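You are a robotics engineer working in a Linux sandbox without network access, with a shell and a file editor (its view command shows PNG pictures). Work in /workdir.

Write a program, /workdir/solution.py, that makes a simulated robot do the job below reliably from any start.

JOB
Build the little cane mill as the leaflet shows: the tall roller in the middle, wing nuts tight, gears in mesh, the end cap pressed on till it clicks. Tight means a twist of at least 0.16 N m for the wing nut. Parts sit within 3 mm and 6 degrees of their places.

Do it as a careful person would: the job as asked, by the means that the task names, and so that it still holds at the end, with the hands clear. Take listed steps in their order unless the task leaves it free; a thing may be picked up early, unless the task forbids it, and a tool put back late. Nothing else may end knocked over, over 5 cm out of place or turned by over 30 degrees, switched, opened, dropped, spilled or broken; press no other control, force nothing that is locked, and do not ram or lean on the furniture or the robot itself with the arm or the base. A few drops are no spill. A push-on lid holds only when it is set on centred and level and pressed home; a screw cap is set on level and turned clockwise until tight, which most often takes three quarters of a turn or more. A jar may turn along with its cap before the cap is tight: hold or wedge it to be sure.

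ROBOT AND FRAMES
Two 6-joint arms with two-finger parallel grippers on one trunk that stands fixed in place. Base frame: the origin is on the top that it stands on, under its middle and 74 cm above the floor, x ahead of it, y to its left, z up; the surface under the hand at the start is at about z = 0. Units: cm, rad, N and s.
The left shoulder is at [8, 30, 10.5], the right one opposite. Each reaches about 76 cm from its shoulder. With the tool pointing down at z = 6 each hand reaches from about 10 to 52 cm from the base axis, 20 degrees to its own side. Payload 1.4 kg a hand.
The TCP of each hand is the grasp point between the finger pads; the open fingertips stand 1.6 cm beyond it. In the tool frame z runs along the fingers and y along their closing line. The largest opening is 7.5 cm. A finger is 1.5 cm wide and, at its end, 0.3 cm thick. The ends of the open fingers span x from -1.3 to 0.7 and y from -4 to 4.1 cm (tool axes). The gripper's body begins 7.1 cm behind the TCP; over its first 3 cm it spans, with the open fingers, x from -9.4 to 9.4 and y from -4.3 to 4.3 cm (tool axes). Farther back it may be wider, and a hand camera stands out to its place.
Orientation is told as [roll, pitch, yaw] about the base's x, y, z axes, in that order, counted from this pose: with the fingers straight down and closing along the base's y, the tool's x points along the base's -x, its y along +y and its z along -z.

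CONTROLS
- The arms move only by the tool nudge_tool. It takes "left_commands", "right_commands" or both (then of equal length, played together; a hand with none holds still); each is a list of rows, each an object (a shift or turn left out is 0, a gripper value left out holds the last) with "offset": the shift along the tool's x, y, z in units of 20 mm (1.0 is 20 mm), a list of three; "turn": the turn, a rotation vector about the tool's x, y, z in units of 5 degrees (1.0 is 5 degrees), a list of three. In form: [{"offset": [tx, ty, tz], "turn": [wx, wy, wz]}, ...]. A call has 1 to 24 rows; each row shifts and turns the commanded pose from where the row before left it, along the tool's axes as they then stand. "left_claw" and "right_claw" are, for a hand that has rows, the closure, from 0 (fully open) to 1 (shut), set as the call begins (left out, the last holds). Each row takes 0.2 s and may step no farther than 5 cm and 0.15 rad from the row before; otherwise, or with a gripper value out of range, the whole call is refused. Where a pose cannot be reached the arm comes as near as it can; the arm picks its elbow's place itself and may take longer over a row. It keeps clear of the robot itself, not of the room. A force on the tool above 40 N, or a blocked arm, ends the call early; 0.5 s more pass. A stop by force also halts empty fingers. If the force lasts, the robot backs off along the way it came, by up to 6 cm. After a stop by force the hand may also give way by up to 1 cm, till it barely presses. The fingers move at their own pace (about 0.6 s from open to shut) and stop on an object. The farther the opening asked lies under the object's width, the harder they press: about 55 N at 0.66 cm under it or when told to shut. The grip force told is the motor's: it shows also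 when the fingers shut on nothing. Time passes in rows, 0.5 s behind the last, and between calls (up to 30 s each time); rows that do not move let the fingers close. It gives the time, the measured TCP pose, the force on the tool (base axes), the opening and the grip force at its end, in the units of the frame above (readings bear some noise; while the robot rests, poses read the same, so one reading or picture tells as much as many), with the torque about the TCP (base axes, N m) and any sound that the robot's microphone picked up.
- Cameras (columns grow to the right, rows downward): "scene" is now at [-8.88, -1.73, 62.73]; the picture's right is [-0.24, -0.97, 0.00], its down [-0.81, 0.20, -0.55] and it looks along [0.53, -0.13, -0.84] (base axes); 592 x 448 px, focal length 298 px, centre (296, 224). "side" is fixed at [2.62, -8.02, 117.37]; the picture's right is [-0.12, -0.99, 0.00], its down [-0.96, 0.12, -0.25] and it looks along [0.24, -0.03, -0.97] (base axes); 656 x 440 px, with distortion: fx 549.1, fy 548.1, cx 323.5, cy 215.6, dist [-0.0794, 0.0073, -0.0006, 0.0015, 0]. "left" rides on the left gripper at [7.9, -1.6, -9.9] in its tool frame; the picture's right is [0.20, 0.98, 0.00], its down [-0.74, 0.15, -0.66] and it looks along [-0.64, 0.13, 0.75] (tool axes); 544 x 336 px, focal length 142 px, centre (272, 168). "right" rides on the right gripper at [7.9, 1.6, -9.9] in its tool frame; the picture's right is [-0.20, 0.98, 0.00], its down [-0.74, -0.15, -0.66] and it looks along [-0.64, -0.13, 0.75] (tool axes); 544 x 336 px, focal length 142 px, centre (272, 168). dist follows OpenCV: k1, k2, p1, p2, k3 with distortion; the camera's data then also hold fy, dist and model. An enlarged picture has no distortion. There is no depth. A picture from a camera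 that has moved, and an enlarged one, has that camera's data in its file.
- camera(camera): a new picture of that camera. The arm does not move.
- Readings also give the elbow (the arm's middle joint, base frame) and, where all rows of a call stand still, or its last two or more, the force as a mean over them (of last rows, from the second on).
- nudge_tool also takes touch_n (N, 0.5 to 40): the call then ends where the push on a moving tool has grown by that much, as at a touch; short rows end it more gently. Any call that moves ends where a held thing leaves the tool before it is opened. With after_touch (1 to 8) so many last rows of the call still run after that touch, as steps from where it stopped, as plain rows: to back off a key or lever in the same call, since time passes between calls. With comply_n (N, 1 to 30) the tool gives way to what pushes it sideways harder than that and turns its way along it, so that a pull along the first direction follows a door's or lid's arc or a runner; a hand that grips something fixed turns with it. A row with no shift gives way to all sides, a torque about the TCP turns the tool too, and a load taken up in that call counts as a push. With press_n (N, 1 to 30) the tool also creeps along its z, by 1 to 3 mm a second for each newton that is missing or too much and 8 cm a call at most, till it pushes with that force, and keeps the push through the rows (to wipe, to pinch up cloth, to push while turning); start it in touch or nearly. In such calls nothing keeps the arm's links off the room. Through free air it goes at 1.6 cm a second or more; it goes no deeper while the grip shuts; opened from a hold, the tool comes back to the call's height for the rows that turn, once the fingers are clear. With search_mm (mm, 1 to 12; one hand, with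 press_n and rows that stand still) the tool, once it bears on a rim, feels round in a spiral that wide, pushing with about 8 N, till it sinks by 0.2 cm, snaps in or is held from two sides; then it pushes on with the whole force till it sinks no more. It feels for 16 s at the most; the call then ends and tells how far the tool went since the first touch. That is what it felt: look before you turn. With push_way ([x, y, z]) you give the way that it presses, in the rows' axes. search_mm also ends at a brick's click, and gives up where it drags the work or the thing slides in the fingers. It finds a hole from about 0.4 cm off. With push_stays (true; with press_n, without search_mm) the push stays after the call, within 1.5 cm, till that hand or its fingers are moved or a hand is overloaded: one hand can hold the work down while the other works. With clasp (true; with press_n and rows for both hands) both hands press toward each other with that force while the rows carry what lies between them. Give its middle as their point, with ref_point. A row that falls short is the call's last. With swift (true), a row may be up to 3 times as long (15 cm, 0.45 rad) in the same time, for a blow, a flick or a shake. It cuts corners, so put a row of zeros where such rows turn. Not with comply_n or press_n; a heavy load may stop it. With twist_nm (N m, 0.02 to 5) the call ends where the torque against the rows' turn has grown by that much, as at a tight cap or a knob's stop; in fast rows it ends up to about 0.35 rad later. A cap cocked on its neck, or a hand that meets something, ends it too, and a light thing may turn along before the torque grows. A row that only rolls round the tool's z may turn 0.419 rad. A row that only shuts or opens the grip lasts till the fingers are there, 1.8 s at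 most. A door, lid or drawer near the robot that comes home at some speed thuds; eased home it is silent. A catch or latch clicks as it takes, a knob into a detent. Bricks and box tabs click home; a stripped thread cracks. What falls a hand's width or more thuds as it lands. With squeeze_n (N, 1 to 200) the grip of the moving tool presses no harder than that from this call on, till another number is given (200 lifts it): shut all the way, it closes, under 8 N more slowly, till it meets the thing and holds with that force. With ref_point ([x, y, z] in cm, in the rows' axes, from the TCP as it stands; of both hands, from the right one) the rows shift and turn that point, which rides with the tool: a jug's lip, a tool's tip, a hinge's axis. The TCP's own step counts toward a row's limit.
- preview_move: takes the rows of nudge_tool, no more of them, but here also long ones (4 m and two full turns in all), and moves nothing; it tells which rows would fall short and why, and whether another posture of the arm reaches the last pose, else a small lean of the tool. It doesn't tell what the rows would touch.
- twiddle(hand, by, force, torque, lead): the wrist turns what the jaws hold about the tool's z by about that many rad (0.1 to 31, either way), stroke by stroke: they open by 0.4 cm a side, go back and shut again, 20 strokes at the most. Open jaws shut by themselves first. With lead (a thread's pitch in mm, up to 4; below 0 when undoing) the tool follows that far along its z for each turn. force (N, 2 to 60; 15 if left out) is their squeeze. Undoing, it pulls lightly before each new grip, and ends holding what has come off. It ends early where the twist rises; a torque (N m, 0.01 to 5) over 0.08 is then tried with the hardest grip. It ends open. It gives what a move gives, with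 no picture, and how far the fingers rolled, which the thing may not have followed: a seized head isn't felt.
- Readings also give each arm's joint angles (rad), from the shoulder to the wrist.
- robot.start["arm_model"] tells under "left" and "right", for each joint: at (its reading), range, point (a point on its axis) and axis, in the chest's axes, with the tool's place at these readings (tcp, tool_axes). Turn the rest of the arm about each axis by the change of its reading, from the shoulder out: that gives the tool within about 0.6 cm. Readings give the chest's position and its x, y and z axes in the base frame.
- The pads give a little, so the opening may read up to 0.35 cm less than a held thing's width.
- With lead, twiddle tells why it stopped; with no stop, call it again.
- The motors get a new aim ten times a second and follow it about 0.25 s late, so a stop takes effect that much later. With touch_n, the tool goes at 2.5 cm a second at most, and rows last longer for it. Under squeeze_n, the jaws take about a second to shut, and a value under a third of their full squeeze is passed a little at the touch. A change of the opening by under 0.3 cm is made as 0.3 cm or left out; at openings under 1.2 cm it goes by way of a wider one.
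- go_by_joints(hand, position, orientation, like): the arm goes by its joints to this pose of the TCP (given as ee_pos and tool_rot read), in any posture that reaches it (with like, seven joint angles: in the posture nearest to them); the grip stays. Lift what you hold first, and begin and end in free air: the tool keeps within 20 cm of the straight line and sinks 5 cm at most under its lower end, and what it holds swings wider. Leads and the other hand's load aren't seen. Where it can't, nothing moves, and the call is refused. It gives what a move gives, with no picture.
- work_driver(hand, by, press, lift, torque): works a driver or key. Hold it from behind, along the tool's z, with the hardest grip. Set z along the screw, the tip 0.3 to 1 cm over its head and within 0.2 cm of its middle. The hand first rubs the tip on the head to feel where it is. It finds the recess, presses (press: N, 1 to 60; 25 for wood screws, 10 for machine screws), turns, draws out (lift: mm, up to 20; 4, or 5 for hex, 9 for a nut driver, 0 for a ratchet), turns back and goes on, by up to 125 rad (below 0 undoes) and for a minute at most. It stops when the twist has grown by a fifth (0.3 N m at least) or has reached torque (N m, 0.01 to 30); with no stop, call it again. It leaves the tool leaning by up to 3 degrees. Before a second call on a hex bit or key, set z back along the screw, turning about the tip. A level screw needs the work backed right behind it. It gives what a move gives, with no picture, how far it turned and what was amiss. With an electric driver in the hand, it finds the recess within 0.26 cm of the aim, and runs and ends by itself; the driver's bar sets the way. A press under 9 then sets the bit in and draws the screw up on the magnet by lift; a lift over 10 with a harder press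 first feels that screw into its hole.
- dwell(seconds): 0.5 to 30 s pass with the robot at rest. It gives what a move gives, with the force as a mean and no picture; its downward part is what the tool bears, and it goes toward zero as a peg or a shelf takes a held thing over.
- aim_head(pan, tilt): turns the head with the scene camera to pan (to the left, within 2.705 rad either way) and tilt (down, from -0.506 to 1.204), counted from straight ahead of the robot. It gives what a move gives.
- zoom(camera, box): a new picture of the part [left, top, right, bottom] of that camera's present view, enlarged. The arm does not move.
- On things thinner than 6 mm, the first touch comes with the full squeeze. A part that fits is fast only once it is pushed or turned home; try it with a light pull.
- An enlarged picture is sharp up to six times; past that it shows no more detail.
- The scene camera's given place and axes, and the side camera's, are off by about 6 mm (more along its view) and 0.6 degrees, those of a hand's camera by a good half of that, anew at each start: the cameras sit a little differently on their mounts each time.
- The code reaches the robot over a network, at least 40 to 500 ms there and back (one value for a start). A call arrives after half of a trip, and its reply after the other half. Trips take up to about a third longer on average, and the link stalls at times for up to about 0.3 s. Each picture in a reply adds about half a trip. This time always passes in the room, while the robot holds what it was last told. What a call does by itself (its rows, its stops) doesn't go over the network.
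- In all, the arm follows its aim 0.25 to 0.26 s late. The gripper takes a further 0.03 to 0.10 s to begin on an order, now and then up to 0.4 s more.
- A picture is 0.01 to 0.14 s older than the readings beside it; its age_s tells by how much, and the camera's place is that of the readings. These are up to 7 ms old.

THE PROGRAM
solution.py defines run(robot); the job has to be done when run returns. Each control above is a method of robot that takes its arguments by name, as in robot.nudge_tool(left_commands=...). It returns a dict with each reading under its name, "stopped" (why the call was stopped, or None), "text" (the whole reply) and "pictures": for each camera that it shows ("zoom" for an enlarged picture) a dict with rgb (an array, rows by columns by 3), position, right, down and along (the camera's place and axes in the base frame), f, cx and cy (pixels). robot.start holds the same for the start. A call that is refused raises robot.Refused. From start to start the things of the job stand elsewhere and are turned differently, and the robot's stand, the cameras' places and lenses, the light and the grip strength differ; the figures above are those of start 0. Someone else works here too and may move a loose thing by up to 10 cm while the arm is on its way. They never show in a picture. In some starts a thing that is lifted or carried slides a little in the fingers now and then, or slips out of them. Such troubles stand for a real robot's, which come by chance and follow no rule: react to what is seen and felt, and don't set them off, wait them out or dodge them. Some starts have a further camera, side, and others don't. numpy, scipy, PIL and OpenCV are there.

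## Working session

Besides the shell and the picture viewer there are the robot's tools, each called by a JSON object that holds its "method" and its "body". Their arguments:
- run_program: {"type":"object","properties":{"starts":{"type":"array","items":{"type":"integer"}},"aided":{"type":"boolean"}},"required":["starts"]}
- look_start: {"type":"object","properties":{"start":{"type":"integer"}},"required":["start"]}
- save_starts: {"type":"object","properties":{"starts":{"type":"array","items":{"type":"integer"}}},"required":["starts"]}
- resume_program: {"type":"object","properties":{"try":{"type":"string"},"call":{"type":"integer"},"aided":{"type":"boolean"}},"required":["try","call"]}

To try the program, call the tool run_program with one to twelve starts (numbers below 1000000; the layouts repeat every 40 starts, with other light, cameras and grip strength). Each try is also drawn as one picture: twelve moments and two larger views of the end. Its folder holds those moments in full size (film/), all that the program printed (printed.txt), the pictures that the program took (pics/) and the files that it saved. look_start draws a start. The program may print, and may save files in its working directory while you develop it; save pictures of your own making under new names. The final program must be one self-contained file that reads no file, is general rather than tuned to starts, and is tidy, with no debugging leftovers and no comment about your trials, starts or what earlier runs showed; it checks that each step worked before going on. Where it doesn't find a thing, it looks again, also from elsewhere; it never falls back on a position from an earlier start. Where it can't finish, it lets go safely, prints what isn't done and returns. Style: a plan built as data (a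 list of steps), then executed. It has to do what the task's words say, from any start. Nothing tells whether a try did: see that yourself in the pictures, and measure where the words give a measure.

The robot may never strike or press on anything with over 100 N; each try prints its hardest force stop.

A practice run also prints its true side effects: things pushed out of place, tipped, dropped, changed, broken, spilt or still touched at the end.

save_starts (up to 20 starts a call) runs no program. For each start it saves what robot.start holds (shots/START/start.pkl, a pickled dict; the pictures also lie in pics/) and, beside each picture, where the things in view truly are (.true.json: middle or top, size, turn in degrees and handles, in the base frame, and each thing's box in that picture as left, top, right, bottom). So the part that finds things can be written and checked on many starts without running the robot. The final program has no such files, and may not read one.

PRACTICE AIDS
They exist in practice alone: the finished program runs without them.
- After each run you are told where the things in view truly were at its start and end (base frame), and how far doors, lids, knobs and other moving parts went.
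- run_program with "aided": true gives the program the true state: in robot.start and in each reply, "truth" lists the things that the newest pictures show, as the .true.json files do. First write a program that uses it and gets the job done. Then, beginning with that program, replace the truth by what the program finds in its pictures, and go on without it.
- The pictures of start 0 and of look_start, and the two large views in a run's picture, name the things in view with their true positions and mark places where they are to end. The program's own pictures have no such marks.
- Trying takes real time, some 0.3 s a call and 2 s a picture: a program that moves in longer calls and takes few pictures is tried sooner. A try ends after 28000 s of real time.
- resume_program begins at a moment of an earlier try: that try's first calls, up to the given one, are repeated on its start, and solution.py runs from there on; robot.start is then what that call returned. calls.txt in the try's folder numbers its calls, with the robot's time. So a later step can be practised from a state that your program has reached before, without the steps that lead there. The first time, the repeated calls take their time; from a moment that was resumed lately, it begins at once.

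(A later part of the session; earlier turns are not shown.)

```bash
cd /workdir && cat src/d_kit.py src/e_arm.py
```

```text
# ---------------------------------------------------------------- the kit
# The world frame has its origin under the middle of the mill's foot, on the board; x points away
# from the spout. A part's frame has its origin at the bottom of its axis and z up, as it is built in.

TABLE = -1.2
BOARD = (-12.45, 20.55, -44.0, 44.0)
SHAFTS, STUDS, HOLDERS = (-5.0, 0.0, 5.0), (-10.8, 10.8), ((14.0, 20.0), (14.0, 29.0), (14.0, 38.0))
STUD_TOP, HUB_FLATS, HEX_PLAY = 12.9, 2.1, 8 * DEG


def at_height(outline, z):
    return [(*p, z) for p in outline]


def foot_shape():
    s = Shape(0.2, COLOURED)
    s.box(-5.8, 5.8, -12.8, 12.8, 0, 1.0, False)
    s.box(-8.5, -5.6, -1.6, 1.6, 0, 1.7, False)
    corners = np.array([(-5.8, -2), (-5.8, -12.8), (5.8, -12.8), (5.8, 12.8), (-5.8, 12.8), (-5.8, 2)])
    for a, b in zip(corners, corners[1:]):
        low, high = np.minimum(a, b) - 0.2, np.maximum(a, b) + 0.2
        s.box(low[0], high[0], low[1], high[1], 0, 2.0, False)
        s.rod((*a, 2.0), (*b, 2.0), 0.2, paint=OUTLINE)
    for y in SHAFTS:
        s.drum(1.7, 1.0, 2.5, (0, y), (False, True), False, 0.12)
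        s.circle(0.92, 2.35, (0, y), (1.07, 2.5), 0.12)
    for y in STUDS:
        s.drum(1.3, 1.0, 2.5, (0, y), (False, True), False, 0.12)
        s.drum(0.39, 2.5, STUD_TOP - 0.05, (0, y), (False, False))
        s.circle(0.3, STUD_TOP, (0, y))
    return s.finish()


def board_shape():
    s, (x0, x1, y0, y1) = Shape(0.5, COLOURED), BOARD
    for inset, z in ((0.22, 0.08), (0.0, -0.28)):
        s.loop(at_height([(x0 + inset, y0 + inset), (x1 - inset, y0 + inset), (x1 - inset, y1 - inset),
                          (x0 + inset, y1 - inset)], z))
    s.step = 0.2
    for at in HOLDERS:
        s.drum(2.2, 0, 2.1, at, (False, True))
        s.circle(0.61, 2.1, at)
    for y in (-8.0, 8.0):
        s.box(12.2, 17.8, y - 0.5, y + 0.5, 0, 0.8, False)
    return s.finish()


def slab_shape(rim=None):
    """The board's body, or only a rim of that width round it."""
    s, (x0, x1, y0, y1) = Shape(), BOARD
    for box in [(x0, x0 + rim, y0, y1), (x1 - rim, x1, y0, y1), (x0, x1, y0, y0 + rim), (x0, x1, y1 - rim, y1)] \
            if rim else [BOARD]:
        s.box(*box, TABLE, -0.1, False)
    return s.finish()


def leaflet_shape():
    s, section = Shape(0.6), [(0, 0), (14.9, 25.7), (19, 0)]
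    s.block([(x, -21, z) for x, z in section], [(x, 21, z) for x, z in section], False)
    s.loop([(0, -21, 0.1), (0, 21, 0.1), (14.9, 21, 25.7), (14.9, -21, 25.7)])
    return s.finish()


def heap_shape(radius):
    s = Shape()
    s.drum(radius, 0, 6.0)
    s.drum(0.65 * radius, 6.0, 11.0)
    return s.finish()


def bush_shape():
    s = Shape(0.08, COLOURED)
    s.drum(0.78, 0, 0.2, rims=(True, False), sides=False)
    s.drum(0.89, 0.11, 1.5)
    s.drum(1.39, 1.5, 2.3)
    s.circle(0.63, 0)
    s.circle(0.77, 2.3)
    s.circle(0.63, 2.13, mouth=(0.77, 2.3))
    return s.finish()


def roller_shape(top, tip=None, flutes=0):
    s = Shape(0.12)
    for at in polygon(2.34, flutes) if flutes else ():
        s.line((*at, 2.0), (*at, 8.5))
    s.drum(0.46, 0, 0.2, rims=(True, False), sides=False)
    s.drum(0.59, 0.13, 2.0)
    s.drum(2.34, 2.0, 8.5)
    s.drum(0.59, 8.5, 9.5)
    s.drum(0.54, 9.5, top - 0.15, rims=(False, False))
    s.drum(0.39, top - 0.2, top, rims=(False, True), sides=False)
    if tip:
        s.drum(0.29, top, tip)
    return s.finish()


def shaft_shape(top):
    """The six-sided upper end of a roller."""
    s = Shape(0.06)
    s.prism(polygon(0.577, 6), 9.5, top - 0.17, False)
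    for corner in polygon(0.577, 6):
        s.line((*corner, 9.6), (*corner, top - 0.17))
    s.loop(at_height(polygon(0.577, 6), top - 0.17))
    s.loop(at_height(polygon(0.41, 6), top))
    return s.finish()


def spacer_shape():
    s = Shape(0.1)
    s.drum(0.9, 0, 7.5)
    for z, depth in ((0, 0.15), (7.5, -0.15)):
        s.circle(0.44, z + depth, mouth=(0.6, z), step=0.05)
    return s.finish()


def bridge_shape():
    s = Shape(0.2, COLOURED)
    s.box(-2.3, 2.3, -12.5, 12.5, 0, 1.0)
    for y in SHAFTS + STUDS:
        s.circle(0.61 if y in SHAFTS else 0.4, 1.0, (0, y), step=0.1)
    return s.finish()


def nut_shape():
    s = Shape(0.06, COLOURED)
    s.drum(0.9, 0, 1.1)
    s.circle(0.42, 1.1)
    s.circle(0.42, 0)
    wing = [(0.7, 0.15), (1.35, 0.4), (2.08, 1.2), (2.07, 1.92), (1.59, 2.1), (0.67, 1.06)]
    for k in (1, -1):
        s.block([(k * x, -0.17, z) for x, z in wing], [(k * x, 0.17, z) for x, z in wing])
    return s.finish()


def gear_shape():
    s = Shape(0.1)
    s.drum(2.1, 0, 1.2, rims=(False, False), sides=False)
    s.drum(1.19, 1.2, 2.37, rims=(False, True))
    tooth = [(2.05, -0.275), (2.5, -0.235), (2.85, -0.085), (2.85, 0.085), (2.5, 0.235), (2.05, 0.275)]
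    for k in range(12):
        low, high = (apply(spin(k * 30 * DEG), at_height(tooth, z)) for z in (0, 1.2))
        s.block(low, high, False)
        for i in range(5):
            s.line(low[i], low[i + 1])
            s.line(high[i], high[i + 1])
        s.line(low[2], high[2])
        s.line(low[3], high[3])
        s.line(high[5], apply(spin(30 * DEG), high[0]))
    s.step = 0.04
    s.loop(at_height(polygon(0.612, 6), 2.4))
    s.loop(at_height(polygon(0.612, 6), 0))
    return s.finish()


def crank_shape():
    s = Shape(0.15, COLOURED)
    s.box(0.9, 13.9, -0.75, 0.75, 0.4, 1.2)
    s.drum(1.1, 1.2, 6.5, (13.3, 0))
    s.drum(0.78, 6.5, 7.0, (13.3, 0), (False, True), False)
    s.step = 0.07
    s.drum(1.2, 0, 1.6)
    s.loop(at_height(polygon(0.612, 6, 30 * DEG), 1.6))
    return s.finish()


def cap_shape():
    s = Shape(0.07, COLOURED)
    s.drum(1.1, 0, 1.21)
    s.drum(0.79, 1.2, 1.5, rims=(False, True), sides=False)
    s.circle(0.43, 0)
    return s.finish()


def plain_shape(*drums):
    s = Shape(0.3)
    for r, z0, z1 in drums:
        s.drum(r, z0, z1)
    return s.finish()


@dataclass
class Hold:
    """Where a part may be gripped: a point, the width there and the closing lines' headings (degrees)."""
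    point: tuple
    width: float
    headings: tuple = (0,)
    cost: float = 0.0


@dataclass(eq=False)
class Kind:
    """A kind of part. It looks the same after 1/turns of a turn round its axis (24: it is round).
    It may be found at these tilts, and be laid down at the first tilt of a pair to rest at the second."""
    name: str
    count: int
    colour: str
    shape: Shape
    turns: int
    holds: list
    tilts: tuple
    lays: tuple = ((0, 0),)
    solid: Shape = None
    pattern: Shape = None
    weight: float = 0.0
    centre: tuple = (0, 0, 0.5)

    def __post_init__(self):
        self.solid, self.pattern = self.solid or self.shape, self.pattern or self.shape
        self.middle = self.shape.centre
        skin = np.vstack([self.solid.samples[:, :3]] + [self._skin(rod) for rod in self.solid.rods])
        self.skin = skin[np.unique(np.round(skin / 0.35), axis=0, return_index=True)[1]]

    @staticmethod
    def _skin(rod):
        rings = np.linspace(0, rod[6], max(2, round(rod[6] / 0.7)))
        return np.array([(*(rod[:2] + p), rod[2] + z) for z in rings for p in polygon(rod[7], round(6 + 6 * rod[7]))])


def along_axis(width, heights, cost=0.0):
    return [Hold((0, 0, z), width, cost=cost) for z in heights]


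def roller_kind(name, count, top, tip, shaft_holds):
    holds = [Hold((0, 0, z), 4.65, cost=0.15 * abs(z - 5.4)) for z in (4.2, 5.4, 6.6, 7.7)]
    return Kind(name, count, "steel", roller_shape(top, tip), 24, holds + along_axis(1.1, shaft_holds, 0.3),
                (0, 90, 101, 80), ((90, 90),), pattern=roller_shape(top, tip, 12), weight=4.7, centre=(0, 0, 5.4))


BUSH = Kind("bush", 3, "bronze", bush_shape(), 24, along_axis(2.8, [1.9]) + along_axis(1.8, [0.6], 0.3), (0, 180, 72, 90, 35),
            ((0, 0), (15, 0), (72, 72), (88, 72), (102, 72), (180, 180)))
SIDE_ROLLER = roller_kind("side roller", 2, 11.8, None, [10.6])
KING_ROLLER = roller_kind("king roller", 1, 14.2, 15.1, [10.8, 12.4])
SPACER = Kind("spacer", 2, "grey", spacer_shape(), 24, along_axis(1.8, [3.8, 5.0, 6.2]), (0, 90), ((0, 0), (90, 90)))
BRIDGE = Kind("bridge", 1, "red", bridge_shape(), 2,
              [Hold((0, y, 0.5), 4.6, cost=0.15 * abs(y)) for y in (-4, -2.5, -1, 1, 2.5, 4)], (0,), weight=3.0)
NUT = Kind("wing nut", 2, "bronze", nut_shape(), 2,
           [Hold((0, 0, 0.7), 1.8, (90,)), Hold((0, 0, 1.55), 4.15, (0,), 0.6), Hold((0, 0, 1.55), 4.05, (-16, 16), 2.0),
            Hold((1.6, 0, 1.5), 0.35, (90, 270), 0.5)],
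           (0, 25, 48, 90, 125, 180), ((0, 0), (15, 0), (28, 0), (40, 0), (90, 90)))
GEAR = Kind("gear", 3, "black", gear_shape(), 6, [Hold((0, 0, 2.0), 2.35, (30,))], (0, 16, 180, 145),
            solid=plain_shape((2.85, 0, 1.2), (1.2, 1.2, 2.4)))
CRANK = Kind("crank", 1, "red", crank_shape(), 1,
             [Hold((x, 0, 0.8), 1.5, (90, 270), 0.25 * (x - 2.2)) for x in (2.2, 3.0, 4.2, 6.0)], (0,))
CAP = Kind("end cap", 1, "yellow", cap_shape(), 24, along_axis(2.2, [0.5, 0.9]), (0, 180, 90, 45),
           ((0, 0), (20, 0), (90, 90), (78, 90), (102, 90), (180, 180)))
KINDS = [BRIDGE, CRANK, GEAR, BUSH, NUT, CAP, KING_ROLLER, SIDE_ROLLER, SPACER]

FOOT_SHAPE, BOARD_SHAPE, LEAFLET_SHAPE = foot_shape(), board_shape(), leaflet_shape()
SLAB_SHAPE, RIM_SHAPE = slab_shape(), slab_shape(0.45)
SHAFT_SHAPES = {SIDE_ROLLER.name: shaft_shape(11.8), KING_ROLLER.name: shaft_shape(14.2)}


def ground(pts):
    """The height of the foot's tray, the board or the table under points."""
    x0, x1, y0, y1 = BOARD
    x, y = pts[..., 0], pts[..., 1]
    return np.where((x > x0) & (x < x1) & (y > y0) & (y < y1), 1.0 * ((abs(x) < 5.8) & (abs(y) < 12.8)), TABLE)


def ground_distance(pts):
    x0, x1, y0, y1 = BOARD
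    x, y, z = pts[..., 0], pts[..., 1], pts[..., 2]
    beyond = np.maximum(np.maximum(x0 - x, x - x1), np.maximum(y0 - y, y - y1))
    to_board = np.where(beyond > 0, np.hypot(beyond, np.maximum(z, 0)), z)
    return np.minimum(to_board, z - TABLE)


def resting(kind, R, xy):
    """The pose of a part with that orientation and its middle over xy, let down on the board or table."""
    T = pose(np.array([xy[0], xy[1], 0.0]) - R @ kind.middle, R)
    skin = apply(T, kind.skin)
    return shifted(T, Z * (ground(skin) - skin[:, 2]).max())


def body_clearance(side, q):
    """For readings (n, 6), how far the hand is from where the robot stops it short of its own arm and foot plate."""
    points, _, T = chain(side, q)
    balls = np.array([(0.6, 2.3, -0.2, 1.5), (-2.8, 1.9, -2.5, 2.6), (-7.8, 2.9, -6.9, 3.2), (0, 3, -5.5, 2.6), (-2.2, 1, -7.6, 4.8)])
    balls = np.vstack([balls, balls * (1, -1, 1, 1), (*CAMERA_BOX[side][:2], -11.8, 2.9)])
    pts = balls[:, :3] @ T[:, :3, :3].transpose(0, 2, 1) + T[:, None, :3, 3]
    to_plate = np.linalg.norm(np.maximum(abs(pts - ARM_BASE[side] + 6 * Z) - (1.05, 7.7, 0), 0), axis=-1) - 2.2
    off, along = pts - points[:, 1:2], points[:, 2:3] - points[:, 1:2]
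    share = np.clip((off * along).sum(-1) / UPPER_ARM ** 2, 0, 1)
    return (np.minimum(to_plate, np.linalg.norm(off - share[..., None] * along, axis=-1) - 3.8) - balls[:, 3]).min(1)


# ---------------------------------------------------------------- the hands' and arms' bodies

OPEN = 7.5
FINGERTIP = np.array([0.0, 0.0, 1.6])
CAMERA_BOX = {"left": (8.25, -1.7, -10.3), "right": (8.25, 1.7, -10.3)}


def finger_thickness(z):
    return float(np.interp(z, [-4.5, -2.0, 0.0, 1.6], [2.4, 1.4, 0.7, 0.3]))


def finger_shape(sign):
    """A finger in the tool's frame, with its pad at y = 0."""
    s = Shape(0.3)
    for outline in ([(0.65, 1.6), (-0.7, 1.6), (-4.5, -2.4), (-4.5, -6.3), (0.9, -6.3)],
                    [(-4.5, -2.4), (-9.5, -4.5), (-9.5, -6.3), (-4.5, -6.3)]):
        s.block([(x, 0, z) for x, z in outline], [(x, sign * finger_thickness(z), z) for x, z in outline], False)
    return s.finish()


def palm_shape():
    s = Shape(0.3)
    s.box(-9.6, 1.0, -4.4, 4.4, -8.3, -5.3, False)
    s.drum(3.1, -19.0, -8.3, (-HAND_OFFSET, 0))
    return s.finish()


FINGER_SHAPES, PALM_SHAPE = {sign: finger_shape(sign) for sign in (1, -1)}, palm_shape()


def hand_covers(T, opening):
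    fingers = [(shape, T @ pose(Y * sign * opening / 2)) for sign, shape in FINGER_SHAPES.items()]
    return fingers + [(PALM_SHAPE, T)]


@lru_cache(maxsize=None)
def hand_balls(side, opening):
    """Balls (x, y, z, radius) that fill a hand, in the tool's frame."""
    balls = []
    for z in (1.42, 1.0, 0.55, 0.05, -0.5, -1.15, -1.9, -2.75, -3.7, -4.7):
        r = finger_thickness(z) / 2
        back = np.interp(z, [-4.5, -2.4, 1.6], [-9.5, -4.5, -0.7]) + 1.1 * r
        for x in np.linspace(back, 0.7 - 0.8 * r, min(6, round((0.7 - back) / 0.45))):
            balls += [(x, sign * (opening / 2 + r), z, r) for sign in (1, -1)]
    balls += [(x, y, -7.0, 2.0) for x in np.linspace(-8.2, -0.4, 5) for y in (-3.1, -1.0, 1.0, 3.1)]
    balls += [(-HAND_OFFSET, 0, z, 3.5) for z in (-10, -13, -16)] + [(-8, 0, -9.5, 2.0)]
    balls += [(*p, 1.2) for p in np.linspace((-0.5, 0, -11.5), CAMERA_BOX[side], 7)[:-1]]
    return np.array(balls + [(*CAMERA_BOX[side], 2.2)])


def link_ends(points, axes):
    """The thick parts of an arm as (from, to, radius)."""
    base, shoulder, elbow, bend, wrist = (points[..., i, :] for i in range(5))
    motor = wrist - 7.0 * axes[..., 4, :]
    return [(base - 8 * Z, shoulder, 4.5), (shoulder, elbow, 4.2), (elbow, bend, 4.2), (bend, motor, 3.8),
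            (wrist, motor, 3.3)]


# ---------------------------------------------------------------- an arm: its errors and its moves

ERROR_SIZES = np.r_[[0.7] * 3, [0.8 * DEG] * 3, [2.0 * DEG] * 6, [0.28, 0.28, 0.38], [0.35 * DEG] * 3, [0.5 * DEG] * 3]
STIFFNESS = np.array([300.0, 350.0, 220.0, 17.0, 10.0, 10.0])


class Trouble(Exception):
    """A step went otherwise than planned."""


class Link:
    """The robot, with its latest readings and the number of clicks that it has heard."""

    def __init__(self, robot):
        self.robot, self.last, self.clicks = robot, robot.start, 0

    def call(self, name, **arguments):
        try:
            reply = getattr(self.robot, name)(**arguments)
        except self.robot.Refused as refusal:
            raise Trouble(f"{name} was refused: {refusal}") from refusal
        if "left_ee_pos" in reply:
            self.last = reply
        self.clicks += bool(re.search(r"heard:.*(snap|click)", reply["text"]))
        return reply


@dataclass(eq=False)
class Sight:
    """By a view taken at the readings q, the camera was at C; cov is the doubt of that, as a twist round `about`."""
    view: View
    q: np.ndarray
    C: np.ndarray
    about: np.ndarray
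    cov: np.ndarray
    score: float


def rows_through(poses):
    steps = [inv(A) @ B for A, B in zip(poses, poses[1:])]
    return [{"offset": (D[:3, 3] / 2).tolist(), "turn": (rotvec(D) / (5 * DEG)).tolist()} for D in steps]


class Arm:
    """One arm. Its methods take true poses in the world; the readings differ from those by
    errors of its stand, joints and camera mount, which it learns from pictures of the mill."""

    def __init__(self, link, side):
        self.link, self.side = link, side
        self.stand, self.bias = np.eye(4), np.eye(4)
        self.drawn_mount = inv(self.read()) @ camera_pose(link.robot.start["pictures"][side])
        self.errors = np.zeros(len(ERROR_SIZES))
        self.held, self.in_hand, self.held_width, self.sent = None, None, 0.0, self.read()

    # ---- where it is

    def read(self):
        return read_pose(self.link.last, self.side)

    @property
    def q(self):
        return joints_for(self.side, self.read())[0]

    @property
    def opening(self):
        return float(self.link.last[self.side + "_grip_width"])

    @property
    def base(self):
        e = self.errors
        return self.bias @ self.stand @ shifted(turned(np.eye(4), e[3:6], ARM_BASE[self.side]), e[:3])

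    @property
    def mount(self):
        return self.drawn_mount @ pose(self.errors[12:15], rot(self.errors[15:18]))

    def _slack(self, q):
        """By how much the true joint angles exceed the readings: offsets, and sag under the arm's weight."""
        lean = np.sin(np.cumsum(q[..., 1:4], -1) - [0, FOREARM_BEND, FOREARM_BEND])
        load = np.cumsum((lean * [1.0, 0.6, 0.2])[..., ::-1], -1)[..., ::-1]
        slack = np.broadcast_to(self.errors[6:12], q.shape).copy()
        slack[..., 1:4] += load * self.errors[18:21]
        return slack

    def chain(self, q):
        points, axes, T = chain(self.side, q + self._slack(q))
        base = self.base
        return apply(base, points), axes @ base[:3, :3].T, base @ T

    def tool_at(self, q):
        return self.chain(np.asarray(q, float))[2]

    @property
    def tool(self):
        return self.tool_at(self.q)

    def joints(self, T):
        """The readings at which the tool has these poses, and how far inside the limits they lie."""
        true, room = joints_for(self.side, inv(self.base) @ T)
        q = true - self._slack(true - self._slack(true))
        room = np.minimum(room, np.minimum(q - JOINT_LOW, JOINT_HIGH - q).min(-1))
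        return q, np.minimum(room, q[..., 2] - FOREARM_BEND - 0.25)

    def covers(self, whole=True):
        """The arm, or only what its own camera may see of it, as things that hide others in a picture."""
        points, axes, T = self.chain(self.q)
        links = Shape()
        for a, b, r in link_ends(points, axes)[:None if whole else 2]:
            along = 0.8 * r * unit(b - a)
            links.rod(a - along, b + along, r + 0.8)
        if whole:
            box = apply(T, CAMERA_BOX[self.side])
            links.rod(apply(T, (-1, 0, -11.5)), box, 1.0)
            links.rod(box - 1.6 * T[:3, 2], box + 1.6 * T[:3, 2], 1.8)
        return [(links.finish(), np.eye(4))] + hand_covers(T, self.opening)

    def seen_at(self, T):
        """Take in where the tool truly is; this holds for the poses near by."""
        self.bias = T @ inv(self.tool) @ self.bias

    def camera_at(self, q):
        return self.tool_at(q) @ self.mount

    def learn(self, sights):
        """Fit the errors to some sights. Returns how far each then disagrees, in units of its doubt."""
        qs, seen, abouts = (np.array([getattr(sight, name) for sight in sights]) for name in ("q", "C", "about"))
        floor = np.diag([0.06] * 3 + [0.12 * DEG] * 3) ** 2
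        whiten, unseen = np.linalg.inv(np.linalg.cholesky([sight.cov + floor for sight in sights])), np.linalg.inv(seen)

        def misfits(x):
            self.errors = x * ERROR_SIZES
            D = self.camera_at(qs) @ unseen
            shift = np.einsum("nij,nj->ni", D[:, :3, :3], abouts) + D[:, :3, 3] - abouts
            return np.einsum("nij,nj->ni", whiten, np.hstack([shift, Rotation.from_matrix(D[:, :3, :3]).as_rotvec()]))

        def softened(x):
            each = misfits(x)
            return np.r_[(each / (1 + (each ** 2).mean(1, keepdims=True) / 4) ** 0.25).ravel(), x]

        return np.sqrt((misfits(optimize.least_squares(softened, self.errors / ERROR_SIZES, max_nfev=15).x) ** 2).mean(1))

    # ---- moving

    def aim(self, q, force=0.0):
        """The poses to command for these readings. The joints give way under the held part's weight,
        and under the force with which it is to press down."""
        points, axes, T = chain(self.side, q)
        if not self.held:
            return T
        centre = T[..., :3, :] @ np.r_[apply(self.in_hand, self.held.kind.centre), 1.0]
        torques = (cross((centre[..., None, :] - points) / 100, Z * (force - self.held.kind.weight)) * axes).sum(-1)
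        return chain(self.side, q - torques / STIFFNESS)[2]

    def send(self, rows, opening=None, **options):
        """Play rows; returns the last reply. Ends at the first call that is stopped."""
        if opening is not None:
            options[self.side + "_claw"] = float(np.clip(1 - opening / OPEN, 0, 1))
        for first in range(0, len(rows), 24):
            reply = self.link.call("nudge_tool", **{self.side + "_commands": rows[first:first + 24]}, **options)
            if reply["stopped"]:
                break
        return reply

    def play(self, poses, opening=None, **options):
        """Command these poses, going on from the last one commanded."""
        rows, self.sent = rows_through([self.sent, *poses]), poses[-1]
        reply = self.send(rows, opening, **options)
        if reply["stopped"]:
            self.sent = self.aim(self.q)
        return reply

    def follow(self, path, opening=None, pace=1.0):
        """Go along a path of joint readings, slower near its ends and corners."""
        self.sent, poses = self.aim(path[0]), []
        for a, b in zip(path, path[1:]):
            T = chain(self.side, np.linspace(a, b, 41))[2]
            turn = Rotation.from_matrix(T[:-1, :3, :3].transpose(0, 2, 1) @ T[1:, :3, :3]).magnitude()
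            effort = np.maximum(np.linalg.norm(np.diff(T[:, :3, 3], axis=0), axis=1) / 4.2, turn / 0.14)
            done = np.r_[0, np.cumsum(effort / pace + 1e-9)]
            count = math.ceil(done[-1] + 1.0)
            speed = np.minimum(np.minimum(np.arange(count) + 1, np.arange(count, 0, -1)) / 2, 1)
            shares = np.interp(np.cumsum(speed) / speed.sum() * done[-1], done, np.linspace(0, 1, 41))
            poses += list(self.aim(a + np.outer(shares, b - a)))
        reply = self.play(poses, opening)
        if reply["stopped"] or gap(self.read(), chain(self.side, path[-1])[2])[0] > 2.5:
            raise Trouble(f"the {self.side} arm fell short of its way ({reply['stopped']})")

    def reach(self, *targets, force=0.0, step=1.5, **options):
        """Command straight lines through true poses. What the hand touches holds it back like a spring."""
        poses, A, pushed = [], self.tool, self.sent
        for B in targets:
            far, turn = np.maximum(gap(A, B), gap(pushed, self.aim(self.joints(B)[0], force)))
            shares = np.linspace(0, 1, max(1, math.ceil(max(far / step, turn / 0.11))) + 1)[1:]
            line = self.aim(self.joints(np.array([blend(A, B, s) for s in shares]))[0], force)
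            lag = pushed @ inv(self.aim(self.joints(A)[0], force))
            poses += [blend(lag @ T, T, s) for T, s in zip(line, shares)]
            A, pushed = B, poses[-1]
        return self.play(poses, **options)

    def glide(self, *targets, **options):
        """Go through true poses in free air, making up for what the hand is off by now."""
        self.sent = self.aim(self.q)
        return self.reach(*targets, **options)

    def settle(self, T, within=0.06, tries=3):
        """Correct the pose till the readings agree with T."""
        for _ in range(tries):
            far, turn = gap(self.tool, T)
            if far < within and turn < 5 * within * DEG + 0.2 * DEG:
                return
            self.glide(T)

    def sweep(self, poses, opening, **options):
        """Set the fingers, and once they are there go through true poses, one to a row."""
        self.sent = self.aim(self.q)
        return self.play([self.sent] * 3 + list(self.aim(self.joints(np.array(poses))[0])), opening, **options)

    def set_opening(self, opening, **options):
        return self.send([{}], opening, **options)
```

```bash
cd /workdir && cat src/f_world.py src/h_plan.py src/i_steps.py
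```

```text
# ---------------------------------------------------------------- what stands where, and room to move

FAR = 3.0


@dataclass(eq=False)
class Part:
    """A part at T. Once it is built in it has a seat, and may be known by a finer shape than its kind's.
    Misses are the hands and tool poses with which it has been gripped in vain; home is where it was last taken from."""
    kind: Kind
    T: np.ndarray
    seat: np.ndarray = None
    detail: Shape = None
    misses: tuple = ()
    home: np.ndarray = None

    @property
    def middle(self):
        return apply(self.T, self.kind.middle)

    @property
    def tilt(self):
        return angle_between(self.T[:3, 2], Z)


class World:
    def __init__(self):
        self.parts, self.lost, self.leads, self.arms, self.mill = [], [], [], {}, np.eye(4)
        self.board, self.stand = (BOARD_SHAPE, np.eye(4)), []
        self.bystanders = [self.board]

    def lose(self, part):
        self.parts.remove(part)
        self.lost.append(part)

    def with_parts(self, parts):
        other = copy.copy(self)
        other.parts = parts
        return other

    def move_mill(self, T):
        for part in self.seated():
            part.T, part.seat = T @ inv(self.mill) @ part.T, T @ inv(self.mill) @ part.seat
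        self.mill = T

    def seated(self, *kinds):
        return [p for p in self.parts if p.seat is not None and (not kinds or p.kind in kinds)]

    def seated_at(self, seat, *kinds):
        return min(self.seated(*kinds), key=lambda p: np.linalg.norm(p.seat[:2, 3] - seat[:2, 3]))

    def loose(self, kind=None):
        return [p for p in self.parts if p.seat is None and (kind is None or p.kind is kind)]

    def missing(self, kinds=KINDS):
        return [kind for kind in kinds if sum(p.kind is kind for p in self.parts) < kind.count]

    def open_leads(self, kinds):
        """Where the pictures have hinted at a missing part, the likeliest first."""
        leads = []
        for _, part in sorted(self.leads, key=lambda lead: -lead[0]):
            if part.kind in self.missing(kinds) and all(np.linalg.norm(part.middle - p.middle) > 1.5 for p in self.parts + leads):
                leads.append(part)
        return leads

    def set_stand(self, T):
        """Place the robot, whose own base frame has the pose T."""
        trunk = Shape()
        trunk.rod((0, 0, 0), (0, 0, 10), 6.0)
        trunk.rod((0, 0, 8), (-10, 0, 70), 4.0)
        for shoulder in ARM_BASE.values():
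            trunk.rod(shoulder * (1, 1, 0), shoulder + 4 * Z, 4.5)
        self.stand = [(trunk.finish(), T)]
        for arm in self.arms.values():
            arm.stand = T

    def solids(self, without=(), fixtures=True):
        """Everything but the arms, as (shape, pose) pairs."""
        held = [arm.held for arm in self.arms.values()]
        parts = [(p.kind.solid, p.T) for p in self.parts if p not in without and p not in held]
        return parts + [(FOOT_SHAPE, self.mill)] + self.bystanders if fixtures else parts

    def covers(self, without=()):
        return self.solids(without) + [(SLAB_SHAPE, np.eye(4))]

    def distance(self, pts, solids, reach=FAR):
        return np.minimum(ground_distance(pts), self.distance_to(pts, solids, reach))

    @staticmethod
    def distance_to(pts, solids, reach=FAR):
        """How far points (n, 3) lie from the solids; true up to `reach` (a number, or one for each)."""
        best = np.full(len(pts), 99.0)
        if not len(pts):
            return best
        low, high, most = pts.min(0), pts.max(0), np.max(reach)
        reach = np.broadcast_to(reach, len(pts))
        for shape, T in solids:
            centre, half = apply(T, shape.centre), np.abs(T[:3, :3]) @ shape.half
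            if (centre + half + most < low).any() or (centre - half - most > high).any():
                continue
            near = np.flatnonzero(pts[:, 2] < centre[2] + half[2] + reach)
            for axis in (1, 0):
                near = near[abs(pts[near, axis] - centre[axis]) < half[axis] + reach[near]]
            for some in np.array_split(near, len(near) // 20000 + 1) if len(near) else ():
                best[some] = np.minimum(best[some], shape.distance(apply(inv(T), pts[some])))
        return best

    def clearance(self, T, balls, solids, reach=FAR):
        """For each pose (n, 4, 4) of a set of balls, the least gap between them and the solids."""
        pts = balls[:, :3] @ T[:, :3, :3].transpose(0, 2, 1) + T[:, None, :3, 3]
        radii = np.tile(balls[:, 3], len(T))
        gaps = self.distance(pts.reshape(-1, 3), solids, radii + reach) - radii
        return np.minimum(gaps.reshape(len(T), len(balls)).min(1, initial=reach), reach)

    def arm_clearance(self, arm, q, opening, without=(), load=None, reach=FAR):
        """For readings (n, 6), the least gap round the arm, its hand and the balls that it carries."""
        points, axes, T = arm.chain(q)
        solids = self.solids(without) + self.stand
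        balls = hand_balls(arm.side, round(opening, 1))
        gaps = self.clearance(T, balls if load is None else np.vstack([balls, load]), solids, reach)
        for (a, b, r), count in zip(link_ends(points, axes)[2:], (5, 3, 3)):
            pts = np.linspace(a, b, count).reshape(-1, 3)
            gaps = np.minimum(gaps, self.distance(pts, solids, r + reach).reshape(count, len(q)).min(0) - r)
        return np.minimum(gaps, body_clearance(arm.side, q))

    @staticmethod
    def load_of(arm):
        """Balls round the part that an arm holds, in the tool's frame."""
        skin = apply(arm.in_hand, arm.held.kind.skin[::2]) if arm.held else np.zeros((0, 3))
        return np.column_stack([skin, np.full(len(skin), 0.1)])

    def find_path(self, arm, goal, opening):
        """Joint readings from where the arm is to the goal, clear of everything."""
        start, load, rng = arm.q, self.load_of(arm), np.random.default_rng(1)
        ends = np.array([start, goal])
        end_gaps, end_places = self.arm_clearance(arm, ends, opening, load=load), arm.tool_at(ends)[:, :3, 3]

        def length(path):
            return float(np.linalg.norm(np.diff(path, axis=0) * [45, 45, 35, 20, 18, 8], axis=1).sum())

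        def room_to_spare(q):
            away = np.linalg.norm(arm.tool_at(q)[:, None, :3, 3] - end_places, axis=-1)
            needed = np.minimum((end_gaps - 0.2 * abs(end_gaps) - 0.1 + growth * away).min(1), margin)
            return self.arm_clearance(arm, q, opening, load=load) - needed

        def free(a, b):
            q = np.linspace(a, b, math.ceil(length([a, b])) + 2)
            return room_to_spare(q[len(q) // 8::len(q) // 4 + 1]).min() > 0 and room_to_spare(q).min() > 0

        def onward(path, spread):
            """Steps up or aside from the end of a path, those that gain the most room first."""
            q, T = path[-1], arm.tool_at(path[-1])
            lifted, room = arm.joints(np.array([shifted(T, Z * height) for height in (2.5, 5, 8, 12)]))
            lifts = rng.uniform(0, 1 + 3 * spread, (24, 1)) * [0, -0.5, -0.2, 0.1, 0, 0]
            vias = np.clip(q + lifts + rng.normal(0, spread, (24, 6)), JOINT_LOW + 0.1, JOINT_HIGH - 0.1)
            vias = np.vstack([lifted[room > 0.03], vias[vias[:, 2] > 0.6]])
            gains = 25 * self.arm_clearance(arm, vias, opening, load=load) + 10 * spread * arm.tool_at(vias)[:, 2, 3].clip(0, 35)
            return [(length(path + [via]) - gain, path + [via]) for via, gain in zip(vias, gains)]

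        def grown(paths, spread):
            some = paths[:1] + paths[1:][-6::2] + [paths[i] for i in rng.integers(0, len(paths), len(paths) // 10)]
            longer = sorted((pair for path in some for pair in onward(path, spread)), key=lambda pair: pair[0])
            return list(itertools.islice((path for _, path in longer[:40] if free(*path[-2:])), 6))

        def straightened(path):
            for i in range(1, len(path) - 1):
                if free(path[i - 1], path[i + 1]):
                    return straightened(path[:i] + path[i + 1:])
            return path

        for growth, margin, rounds in ((0.3, 2.2, 1), (0.12, 1.5, 1), (0.04, 0.8, 3)):
            firsts, lasts = [[start]], [[goal]]
            for spread in (None, *(0.04, 0.15, 0.3, 0.45) * rounds):
                known = len(firsts), len(lasts)
                if spread:
                    firsts, lasts = firsts + grown(firsts, spread), lasts + grown(lasts, spread)
                pairs = [(a, b) for i, a in enumerate(firsts) for j, b in enumerate(lasts)
                         if not spread or i >= known[0] or j >= known[1]]
                for a, b in sorted(pairs, key=lambda ab: length(ab[0] + ab[1][::-1]))[:200]:
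                    if free(a[-1], b[-1]):
                        return straightened(a + b[::-1])
        raise Trouble(f"no free way for the {arm.side} arm")


# ---------------------------------------------------------------- choosing grips and ways

APPROACH = 4.0
REGRASP_COST = 4.0
LEAST_PLAY = 0.6
NUT_OPENING = 5.3


@dataclass(eq=False)
class Spot:
    """A pose in which a part is picked up or let go, good as well after each 1/turns of a turn round its axis.
    Its way from there is told as (height, turn) pairs. Let go there, it comes to lie at `rest`."""
    T: np.ndarray
    turns: int
    way: tuple = ((0.0, 0.0), (3.0, 0.0))
    rest: object = None
    cost: float = 0.0
    socket: bool = False

    def poses(self):
        return self.T @ np.array([spin(2 * math.pi * k / self.turns) for k in range(self.turns)])


@dataclass
class Grips:
    """Poses of the tool in a part's frame, with the part's width there and a cost for each."""
    poses: np.ndarray
    widths: np.ndarray
    costs: np.ndarray


def station(T, height, turn=0.0):
    return pose(Z * height) @ T @ spin(turn)


def hidden_share(kind, grip, width):
    """How much of a gripped part's edges the fingers hide from the hand's camera."""
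    eye = apply(grip, np.mean(list(CAMERA_BOX.values()), 0))
    return covered(kind.shape.edges_from(eye, 4)[0], eye, hand_covers(grip, width)).mean()


@lru_cache(maxsize=None)
def grips_of(kind):
    found = []
    for hold in kind.holds:
        balls = hand_balls("right", hold.width + 0.3), hand_balls("left", hold.width + 0.3)
        balls = np.vstack([np.vstack(balls) - (0, 0, back, 0) for back in (0, 1, 2, 3)])
        for bearing, lean in itertools.product(hold.headings, range(-175, 180, 5) if kind.turns < 24 else range(-170, 181, 10)):
            y = rot(Z * bearing * DEG) @ X
            R = frame((0, 0, 0), rot(y * lean * DEG) @ -Z, y)[:3, :3]
            for depth, cost in ((1.35, 0.9), (1.1, 0.4), (0.7, 0.1), (0.2, 0.0)):
                G = pose(hold.point - R @ (0.3 * depth - 0.45, 0, depth), R)
                if (kind.solid.distance(apply(G, balls[:, :3])) - balls[:, 3]).min() > 0.08:
                    found.append((G, hold.width, hold.cost + cost + 4.0 * max(hidden_share(kind, G, hold.width) - 0.5, 0)))
    return Grips(*(np.array(column) for column in zip(*found)))


def levelled(kind, T):
    """The same pose of a round part, turned so that its x axis is level."""
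    if kind.turns < 24 or math.hypot(T[2, 0], T[2, 1]) < 0.05:
        return T
    return T @ spin(math.atan2(-T[2, 0], T[2, 1]))


def strain(world, arm, stations, openings, without=()):
    """What it costs to take the tool through each column of poses (stations, n, 4, 4); infinite where it can't be."""
    q, room = arm.joints(stations)
    room, costs = room.min(0), np.full(len(openings), np.inf)
    for opening in np.unique(openings[room > 0.07]):
        some = np.flatnonzero((openings == opening) & (room > 0.07))
        some = some[world.clearance(stations[0, some], hand_balls(arm.side, opening), []) > 0.1]
        gaps = np.full(len(some), 1.0)
        for at in q:
            gaps = np.minimum(gaps, world.arm_clearance(arm, at[some], opening, without, reach=1.0))
            some, gaps = some[gaps > 0.1], gaps[gaps > 0.1]
        costs[some] = 0.15 / gaps + 0.1 / room[some]
    return costs


def rate(world, arm, part, spot, grips):
    """For each grip, what it costs to have it at a spot, and the part's pose there at that cost."""
    places = spot.poses()
    up = (places[:, None] @ grips.poses).reshape(-1, 4, 4)[:, 2]
    widths, costs = np.tile(grips.widths, len(places)), np.full(len(up), np.inf)
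    hanging = (widths > 1.2) | (part.kind.colour != "steel") | (spot.T[2, 2] > 0.9)
    alive = (up[:, 2] < 0.2) & (abs(up[:, 1]) < 0.6) & hanging
    stations = [(station(places, *point)[:, None] @ grips.poses).reshape(-1, 4, 4)[alive] for point in spot.way]
    stations = np.array(stations + [stations[0] @ pose(-Z * APPROACH)])
    costs[alive] = strain(world, arm, stations, np.round(widths[alive] + LEAST_PLAY, 1), [part])
    looking_away = np.maximum(up @ arm.mount[:, 2] + 0.45, 0)
    costs = costs + 1.5 * up[:, 1] ** 2 + 0.5 * (1 + up[:, 2]) + spot.socket * (2.5 * (1 + up[:, 2]) + 5.0 * looking_away)
    costs = costs.reshape(len(places), -1)
    return costs.min(0) + spot.cost, places[costs.argmin(0)]


def fingertip_at(point, lean):
    """The tool's pose with its fingertips on a point, closing along y and leaning that far toward x."""
    R = frame((0, 0, 0), rot(Y * -lean) @ -Z, Y)[:3, :3]
    return pose(point - R @ FINGERTIP, R)


def widest_sweep(world, seat, nut):
    """The arm and the grip that can turn a nut on its stud the farthest, and from which bearing to which."""
    bearings, options = np.arange(0, 360, 4) * DEG, []
    for arm, lean in itertools.product(world.arms.values(), np.arange(5, 41, 5) * DEG):
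        grip = fingertip_at(0.55 * Z, lean)
        stations = np.array([[station(seat, height, bearing) @ grip for bearing in bearings] for height in (0, 1.6)])
        costs = sum(strain(world, arm, stations, np.full(len(bearings), opening), [nut]) for opening in (1.8, NUT_OPENING))
        runs, _ = ndimage.label(np.tile(costs < np.inf, 2))
        if runs.any():
            run = np.flatnonzero(runs == 1 + np.bincount(runs[runs > 0] - 1).argmax()) * 4 * DEG
            spare = max(np.ptp(run) - 184 * DEG, 0) / 2
            options.append((min(np.ptp(run), 184 * DEG) + 0.2 * spare - 0.5 * lean, arm, grip, run[-1] - spare, run[0] + spare))
    if not options:
        raise Trouble("no hand can turn the wing nut")
    return max(options, key=lambda option: option[0])[1:]


def free_places(world, part):
    """Places on the board or the table with room to lay a part down and take it again."""
    xy, solids = area_grid(2.0).reshape(-1, 2), world.solids([part]) + world.stand
    x0, x1, y0, y1 = BOARD
    beyond = np.maximum(np.maximum(x0 - xy[:, 0], xy[:, 0] - x1), np.maximum(y0 - xy[:, 1], xy[:, 1] - y1))
    room = np.min([World.distance_to(np.column_stack([xy, ground(xy) + z]), solids, 10.0) for z in (0.5, 3.0)], 0)
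    usable = (room > 3.2) & (abs(beyond) > 3.5) & (xy[:, 0] > -19) & (xy[:, 0] < 28) & (abs(xy[:, 1]) < 46)
    reaches = [np.linalg.norm(xy - apply(arm.stand, ARM_BASE[arm.side])[:2], axis=1) for arm in world.arms.values()]
    places = []
    for reach in reaches + [np.maximum(*reaches)]:
        merit = np.minimum(room, 5.0 + part.kind.shape.radius / 2) - 0.2 * abs(reach - 30) - 1.0 * (beyond > 0)
        merit[~usable] = -np.inf
        for _ in range(3):
            if merit.max() > -np.inf:
                places.append(xy[merit.argmax()])
                merit[np.linalg.norm(xy - places[-1], axis=1) < 8] = -np.inf
    return np.unique(places, axis=0)


def way_stations(world, part):
    """Spots where a part can be let go to be taken anew."""
    kind, spots, solids = part.kind, [], world.solids([part]) + world.stand
    for xy in free_places(world, part):
        rests = {}
        for bearing, (let_go, rest) in itertools.product(range(0, 360, 30), kind.lays):
            on_end = let_go % 180 == 0
            if on_end and bearing >= (360 // kind.turns if kind.turns < 6 else 1):
                continue
            T = resting(kind, rot(Z * bearing * DEG) @ rot(X * let_go * DEG), xy)
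            skin = apply(T, kind.skin)
            low = skin[:, 2] < skin[:, 2].min() + 0.5
            if np.ptp(ground(skin[low])) > 0 or skin[:, 2].min() > ground(xy) + 0.05 or World.distance_to(skin, solids).min() < 0.9:
                continue
            spot = Spot(T, kind.turns if on_end else 2, cost=0.04 * abs(let_go - rest) + 0.5 * (rest % 180 > 0))
            key = (rest, bearing if rest % 180 or on_end else 0)
            spot.rest = rests.setdefault(key, spot) if let_go == rest else rests.get(key)
            if spot.rest:
                spots.append(spot)
    if kind.colour == "steel":
        for xy in HOLDERS:
            if World.distance_to(np.array([(*xy, 5.0)]), world.solids([part], False), 9.0)[0] > 2.8:
                spots.append(Spot(pose((*xy, 0.1)), 24, socket=True, cost=0.5))
                spots[-1].rest = spots[-1]
    return spots


class Route:
    """How to get a part to one of some goals: in one grip if that is easy, else by way of other spots."""

    def __init__(self, world, part, goals):
        self.world, self.part, self.grips = world, part, grips_of(part.kind)
        part.T = levelled(part.kind, part.T)
        start = Spot(part.T, part.kind.turns)
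        self.spots, self.onward = list(goals), np.zeros(len(goals))
        take, poses = self._rate(start)
        for side, tool in part.misses:
            turn = np.trace((poses @ np.tile(self.grips.poses, (2, 1, 1)))[:, :3, :3] @ tool[:3, :3].T, axis1=1, axis2=2)
            take = take + 3.0 * (turn > 2.85) * np.repeat([arm == side for arm in world.arms], len(self.grips.costs))
        take = take + np.tile(self.grips.costs, 2)
        put = np.array([self._rate(goal)[0] for goal in goals])
        if take.min() < np.inf and (take + put).min() > REGRASP_COST + 2.0:
            put = self._add_stations(put)
        total = take + (put + self.onward[:, None]).min(0)
        best = int(total.argmin())
        self.cost, self.arm = total[best], list(world.arms.values())[best // len(self.grips.costs)]
        self.grip, self.width = self.grips.poses[best % len(self.grips.costs)], self.grips.widths[best % len(self.grips.costs)]
        self.start = poses[best]

    def _rate(self, spot):
        rated = [rate(self.world, arm, self.part, spot, self.grips) for arm in self.world.arms.values()]
        return [np.concatenate(column) for column in zip(*rated)]

    def _add_stations(self, put):
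        goals, stations = len(self.spots), way_stations(self.world, self.part)
        self.spots += stations
        put = np.vstack([put] + [self._rate(spot)[0] for spot in stations])
        take = put[[self.spots.index(spot.rest) for spot in stations]] + np.tile(self.grips.costs, 2) + REGRASP_COST
        self.onward = np.r_[self.onward, np.full(len(stations), np.inf)]
        for _ in range(4):
            self.onward[goals:] = (take + (put + self.onward[:, None]).min(0)).min(1)
        return put

    def next_spot(self, grip):
        return best_spot(self.world, self.arm, self.part, grip, self.width, self.spots, self.onward)


def taking_cost(world, part, others):
    """What the easiest grip on a part costs, if of the loose parts only it and these others were there."""
    world, spot = world.with_parts(world.seated() + [part, *others]), Spot(part.T, part.kind.turns)
    return min(rate(world, arm, part, spot, grips_of(part.kind))[0].min() for arm in world.arms.values())


def clearing_routes(world, part):
    """Routes that take aside the loose parts which keep the hands from this one."""
    kept, hindering = [], []
    if taking_cost(world, part, kept) == np.inf:
        return
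    for other in sorted(set(world.loose()) - {part}, key=lambda p: -np.linalg.norm(p.middle - part.middle)):
        (kept if taking_cost(world, part, kept + [other]) < np.inf else hindering).append(other)
    for other in hindering:
        spots = [spot for spot in way_stations(world, other) if gap(spot.T, other.T)[0] > 4]
        for spot in spots:
            spot.cost += REGRASP_COST * (spot.rest.T[2, 2] < 0.9) + 2 * taking_cost(world, part, kept + [Part(other.kind, spot.rest.T)])
        if any(spot.cost < np.inf for spot in spots):
            yield Route(world, other, [spot for spot in spots if spot.cost < np.inf])


def cheapest(routes):
    return min((route for route in routes if route.cost < np.inf), key=lambda route: route.cost, default=None)


def best_spot(world, arm, part, grip, width, spots, onward):
    """Where to let a part go, as it is gripped: the spot and the part's pose there, or None."""
    grips, best = Grips(grip[None], np.array([width]), np.zeros(1)), (np.inf, None)
    for index in np.argsort(onward):
        if onward[index] < best[0]:
            cost, poses = rate(world, arm, part, spots[index], grips)
            best = min(best, (cost[0] + onward[index], (spots[index], poses[0])), key=lambda option: option[0])
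    return best[1]


# ---------------------------------------------------------------- the plan


@dataclass(eq=False)
class Step:
    """What to do with a part: its seat on the foot, the heights over the seat at which it may catch
    on its way down, its heading there (degrees) and the most force (N) that it is pushed with."""
    name: str
    skill: str
    kind: Kind
    seat: tuple
    ledges: tuple = ()
    heading: float = 0.0
    push: float = 12.0


PLAN = [
    Step("put in the middle bush", "slip_on", BUSH, (0, 0, 1.1), (1.4,)),
    Step("put in the right bush", "slip_on", BUSH, (0, -5, 1.1), (1.4,)),
    Step("put in the left bush", "slip_on", BUSH, (0, 5, 1.1), (1.4,)),
    Step("put in the tall roller", "slip_on", KING_ROLLER, (0, 0, 1.4), (2.0,)),
    Step("put in the right roller", "slip_on", SIDE_ROLLER, (0, -5, 1.4), (2.0,)),
    Step("put in the left roller", "slip_on", SIDE_ROLLER, (0, 5, 1.4), (2.0,)),
    Step("put on the right spacer", "slip_on", SPACER, (0, -10.8, 2.55), (10.35,)),
    Step("put on the left spacer", "slip_on", SPACER, (0, 10.8, 2.55), (10.35,)),
    Step("put on the bridge", "lay_bridge", BRIDGE, (0, 0, 10.05), (6.45, 5.55, 3.15, 2.85)),
    Step("start the right wing nut", "screw_on", NUT, (0, -10.8, 11.1), (1.8, 0.8)),
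    Step("tighten the right wing nut", "tighten", NUT, (0, -10.8, 11.1)),
    Step("start the left wing nut", "screw_on", NUT, (0, 10.8, 11.1), (1.8, 0.8)),
    Step("tighten the left wing nut", "tighten", NUT, (0, 10.8, 11.1)),
    Step("put on the middle gear", "key_on", GEAR, (0, 0, 11.1), (5.4, 4.5)),
    Step("mesh the right gear", "key_on", GEAR, (0, -5, 11.1), (2.1, 1.2), 15),
    Step("mesh the left gear", "key_on", GEAR, (0, 5, 11.1), (2.1, 1.2), 15),
    Step("put on the crank", "key_on", CRANK, (0, 0, 13.5), (3.0, 2.1), 30, 6.0),
    Step("press on the end cap", "press_on", CAP, (0, 0, 15.6), (0.9,), push=33.0),
]
HOVER = 1.0
THREAD_PITCH, TIGHT = 0.125, 0.34
```

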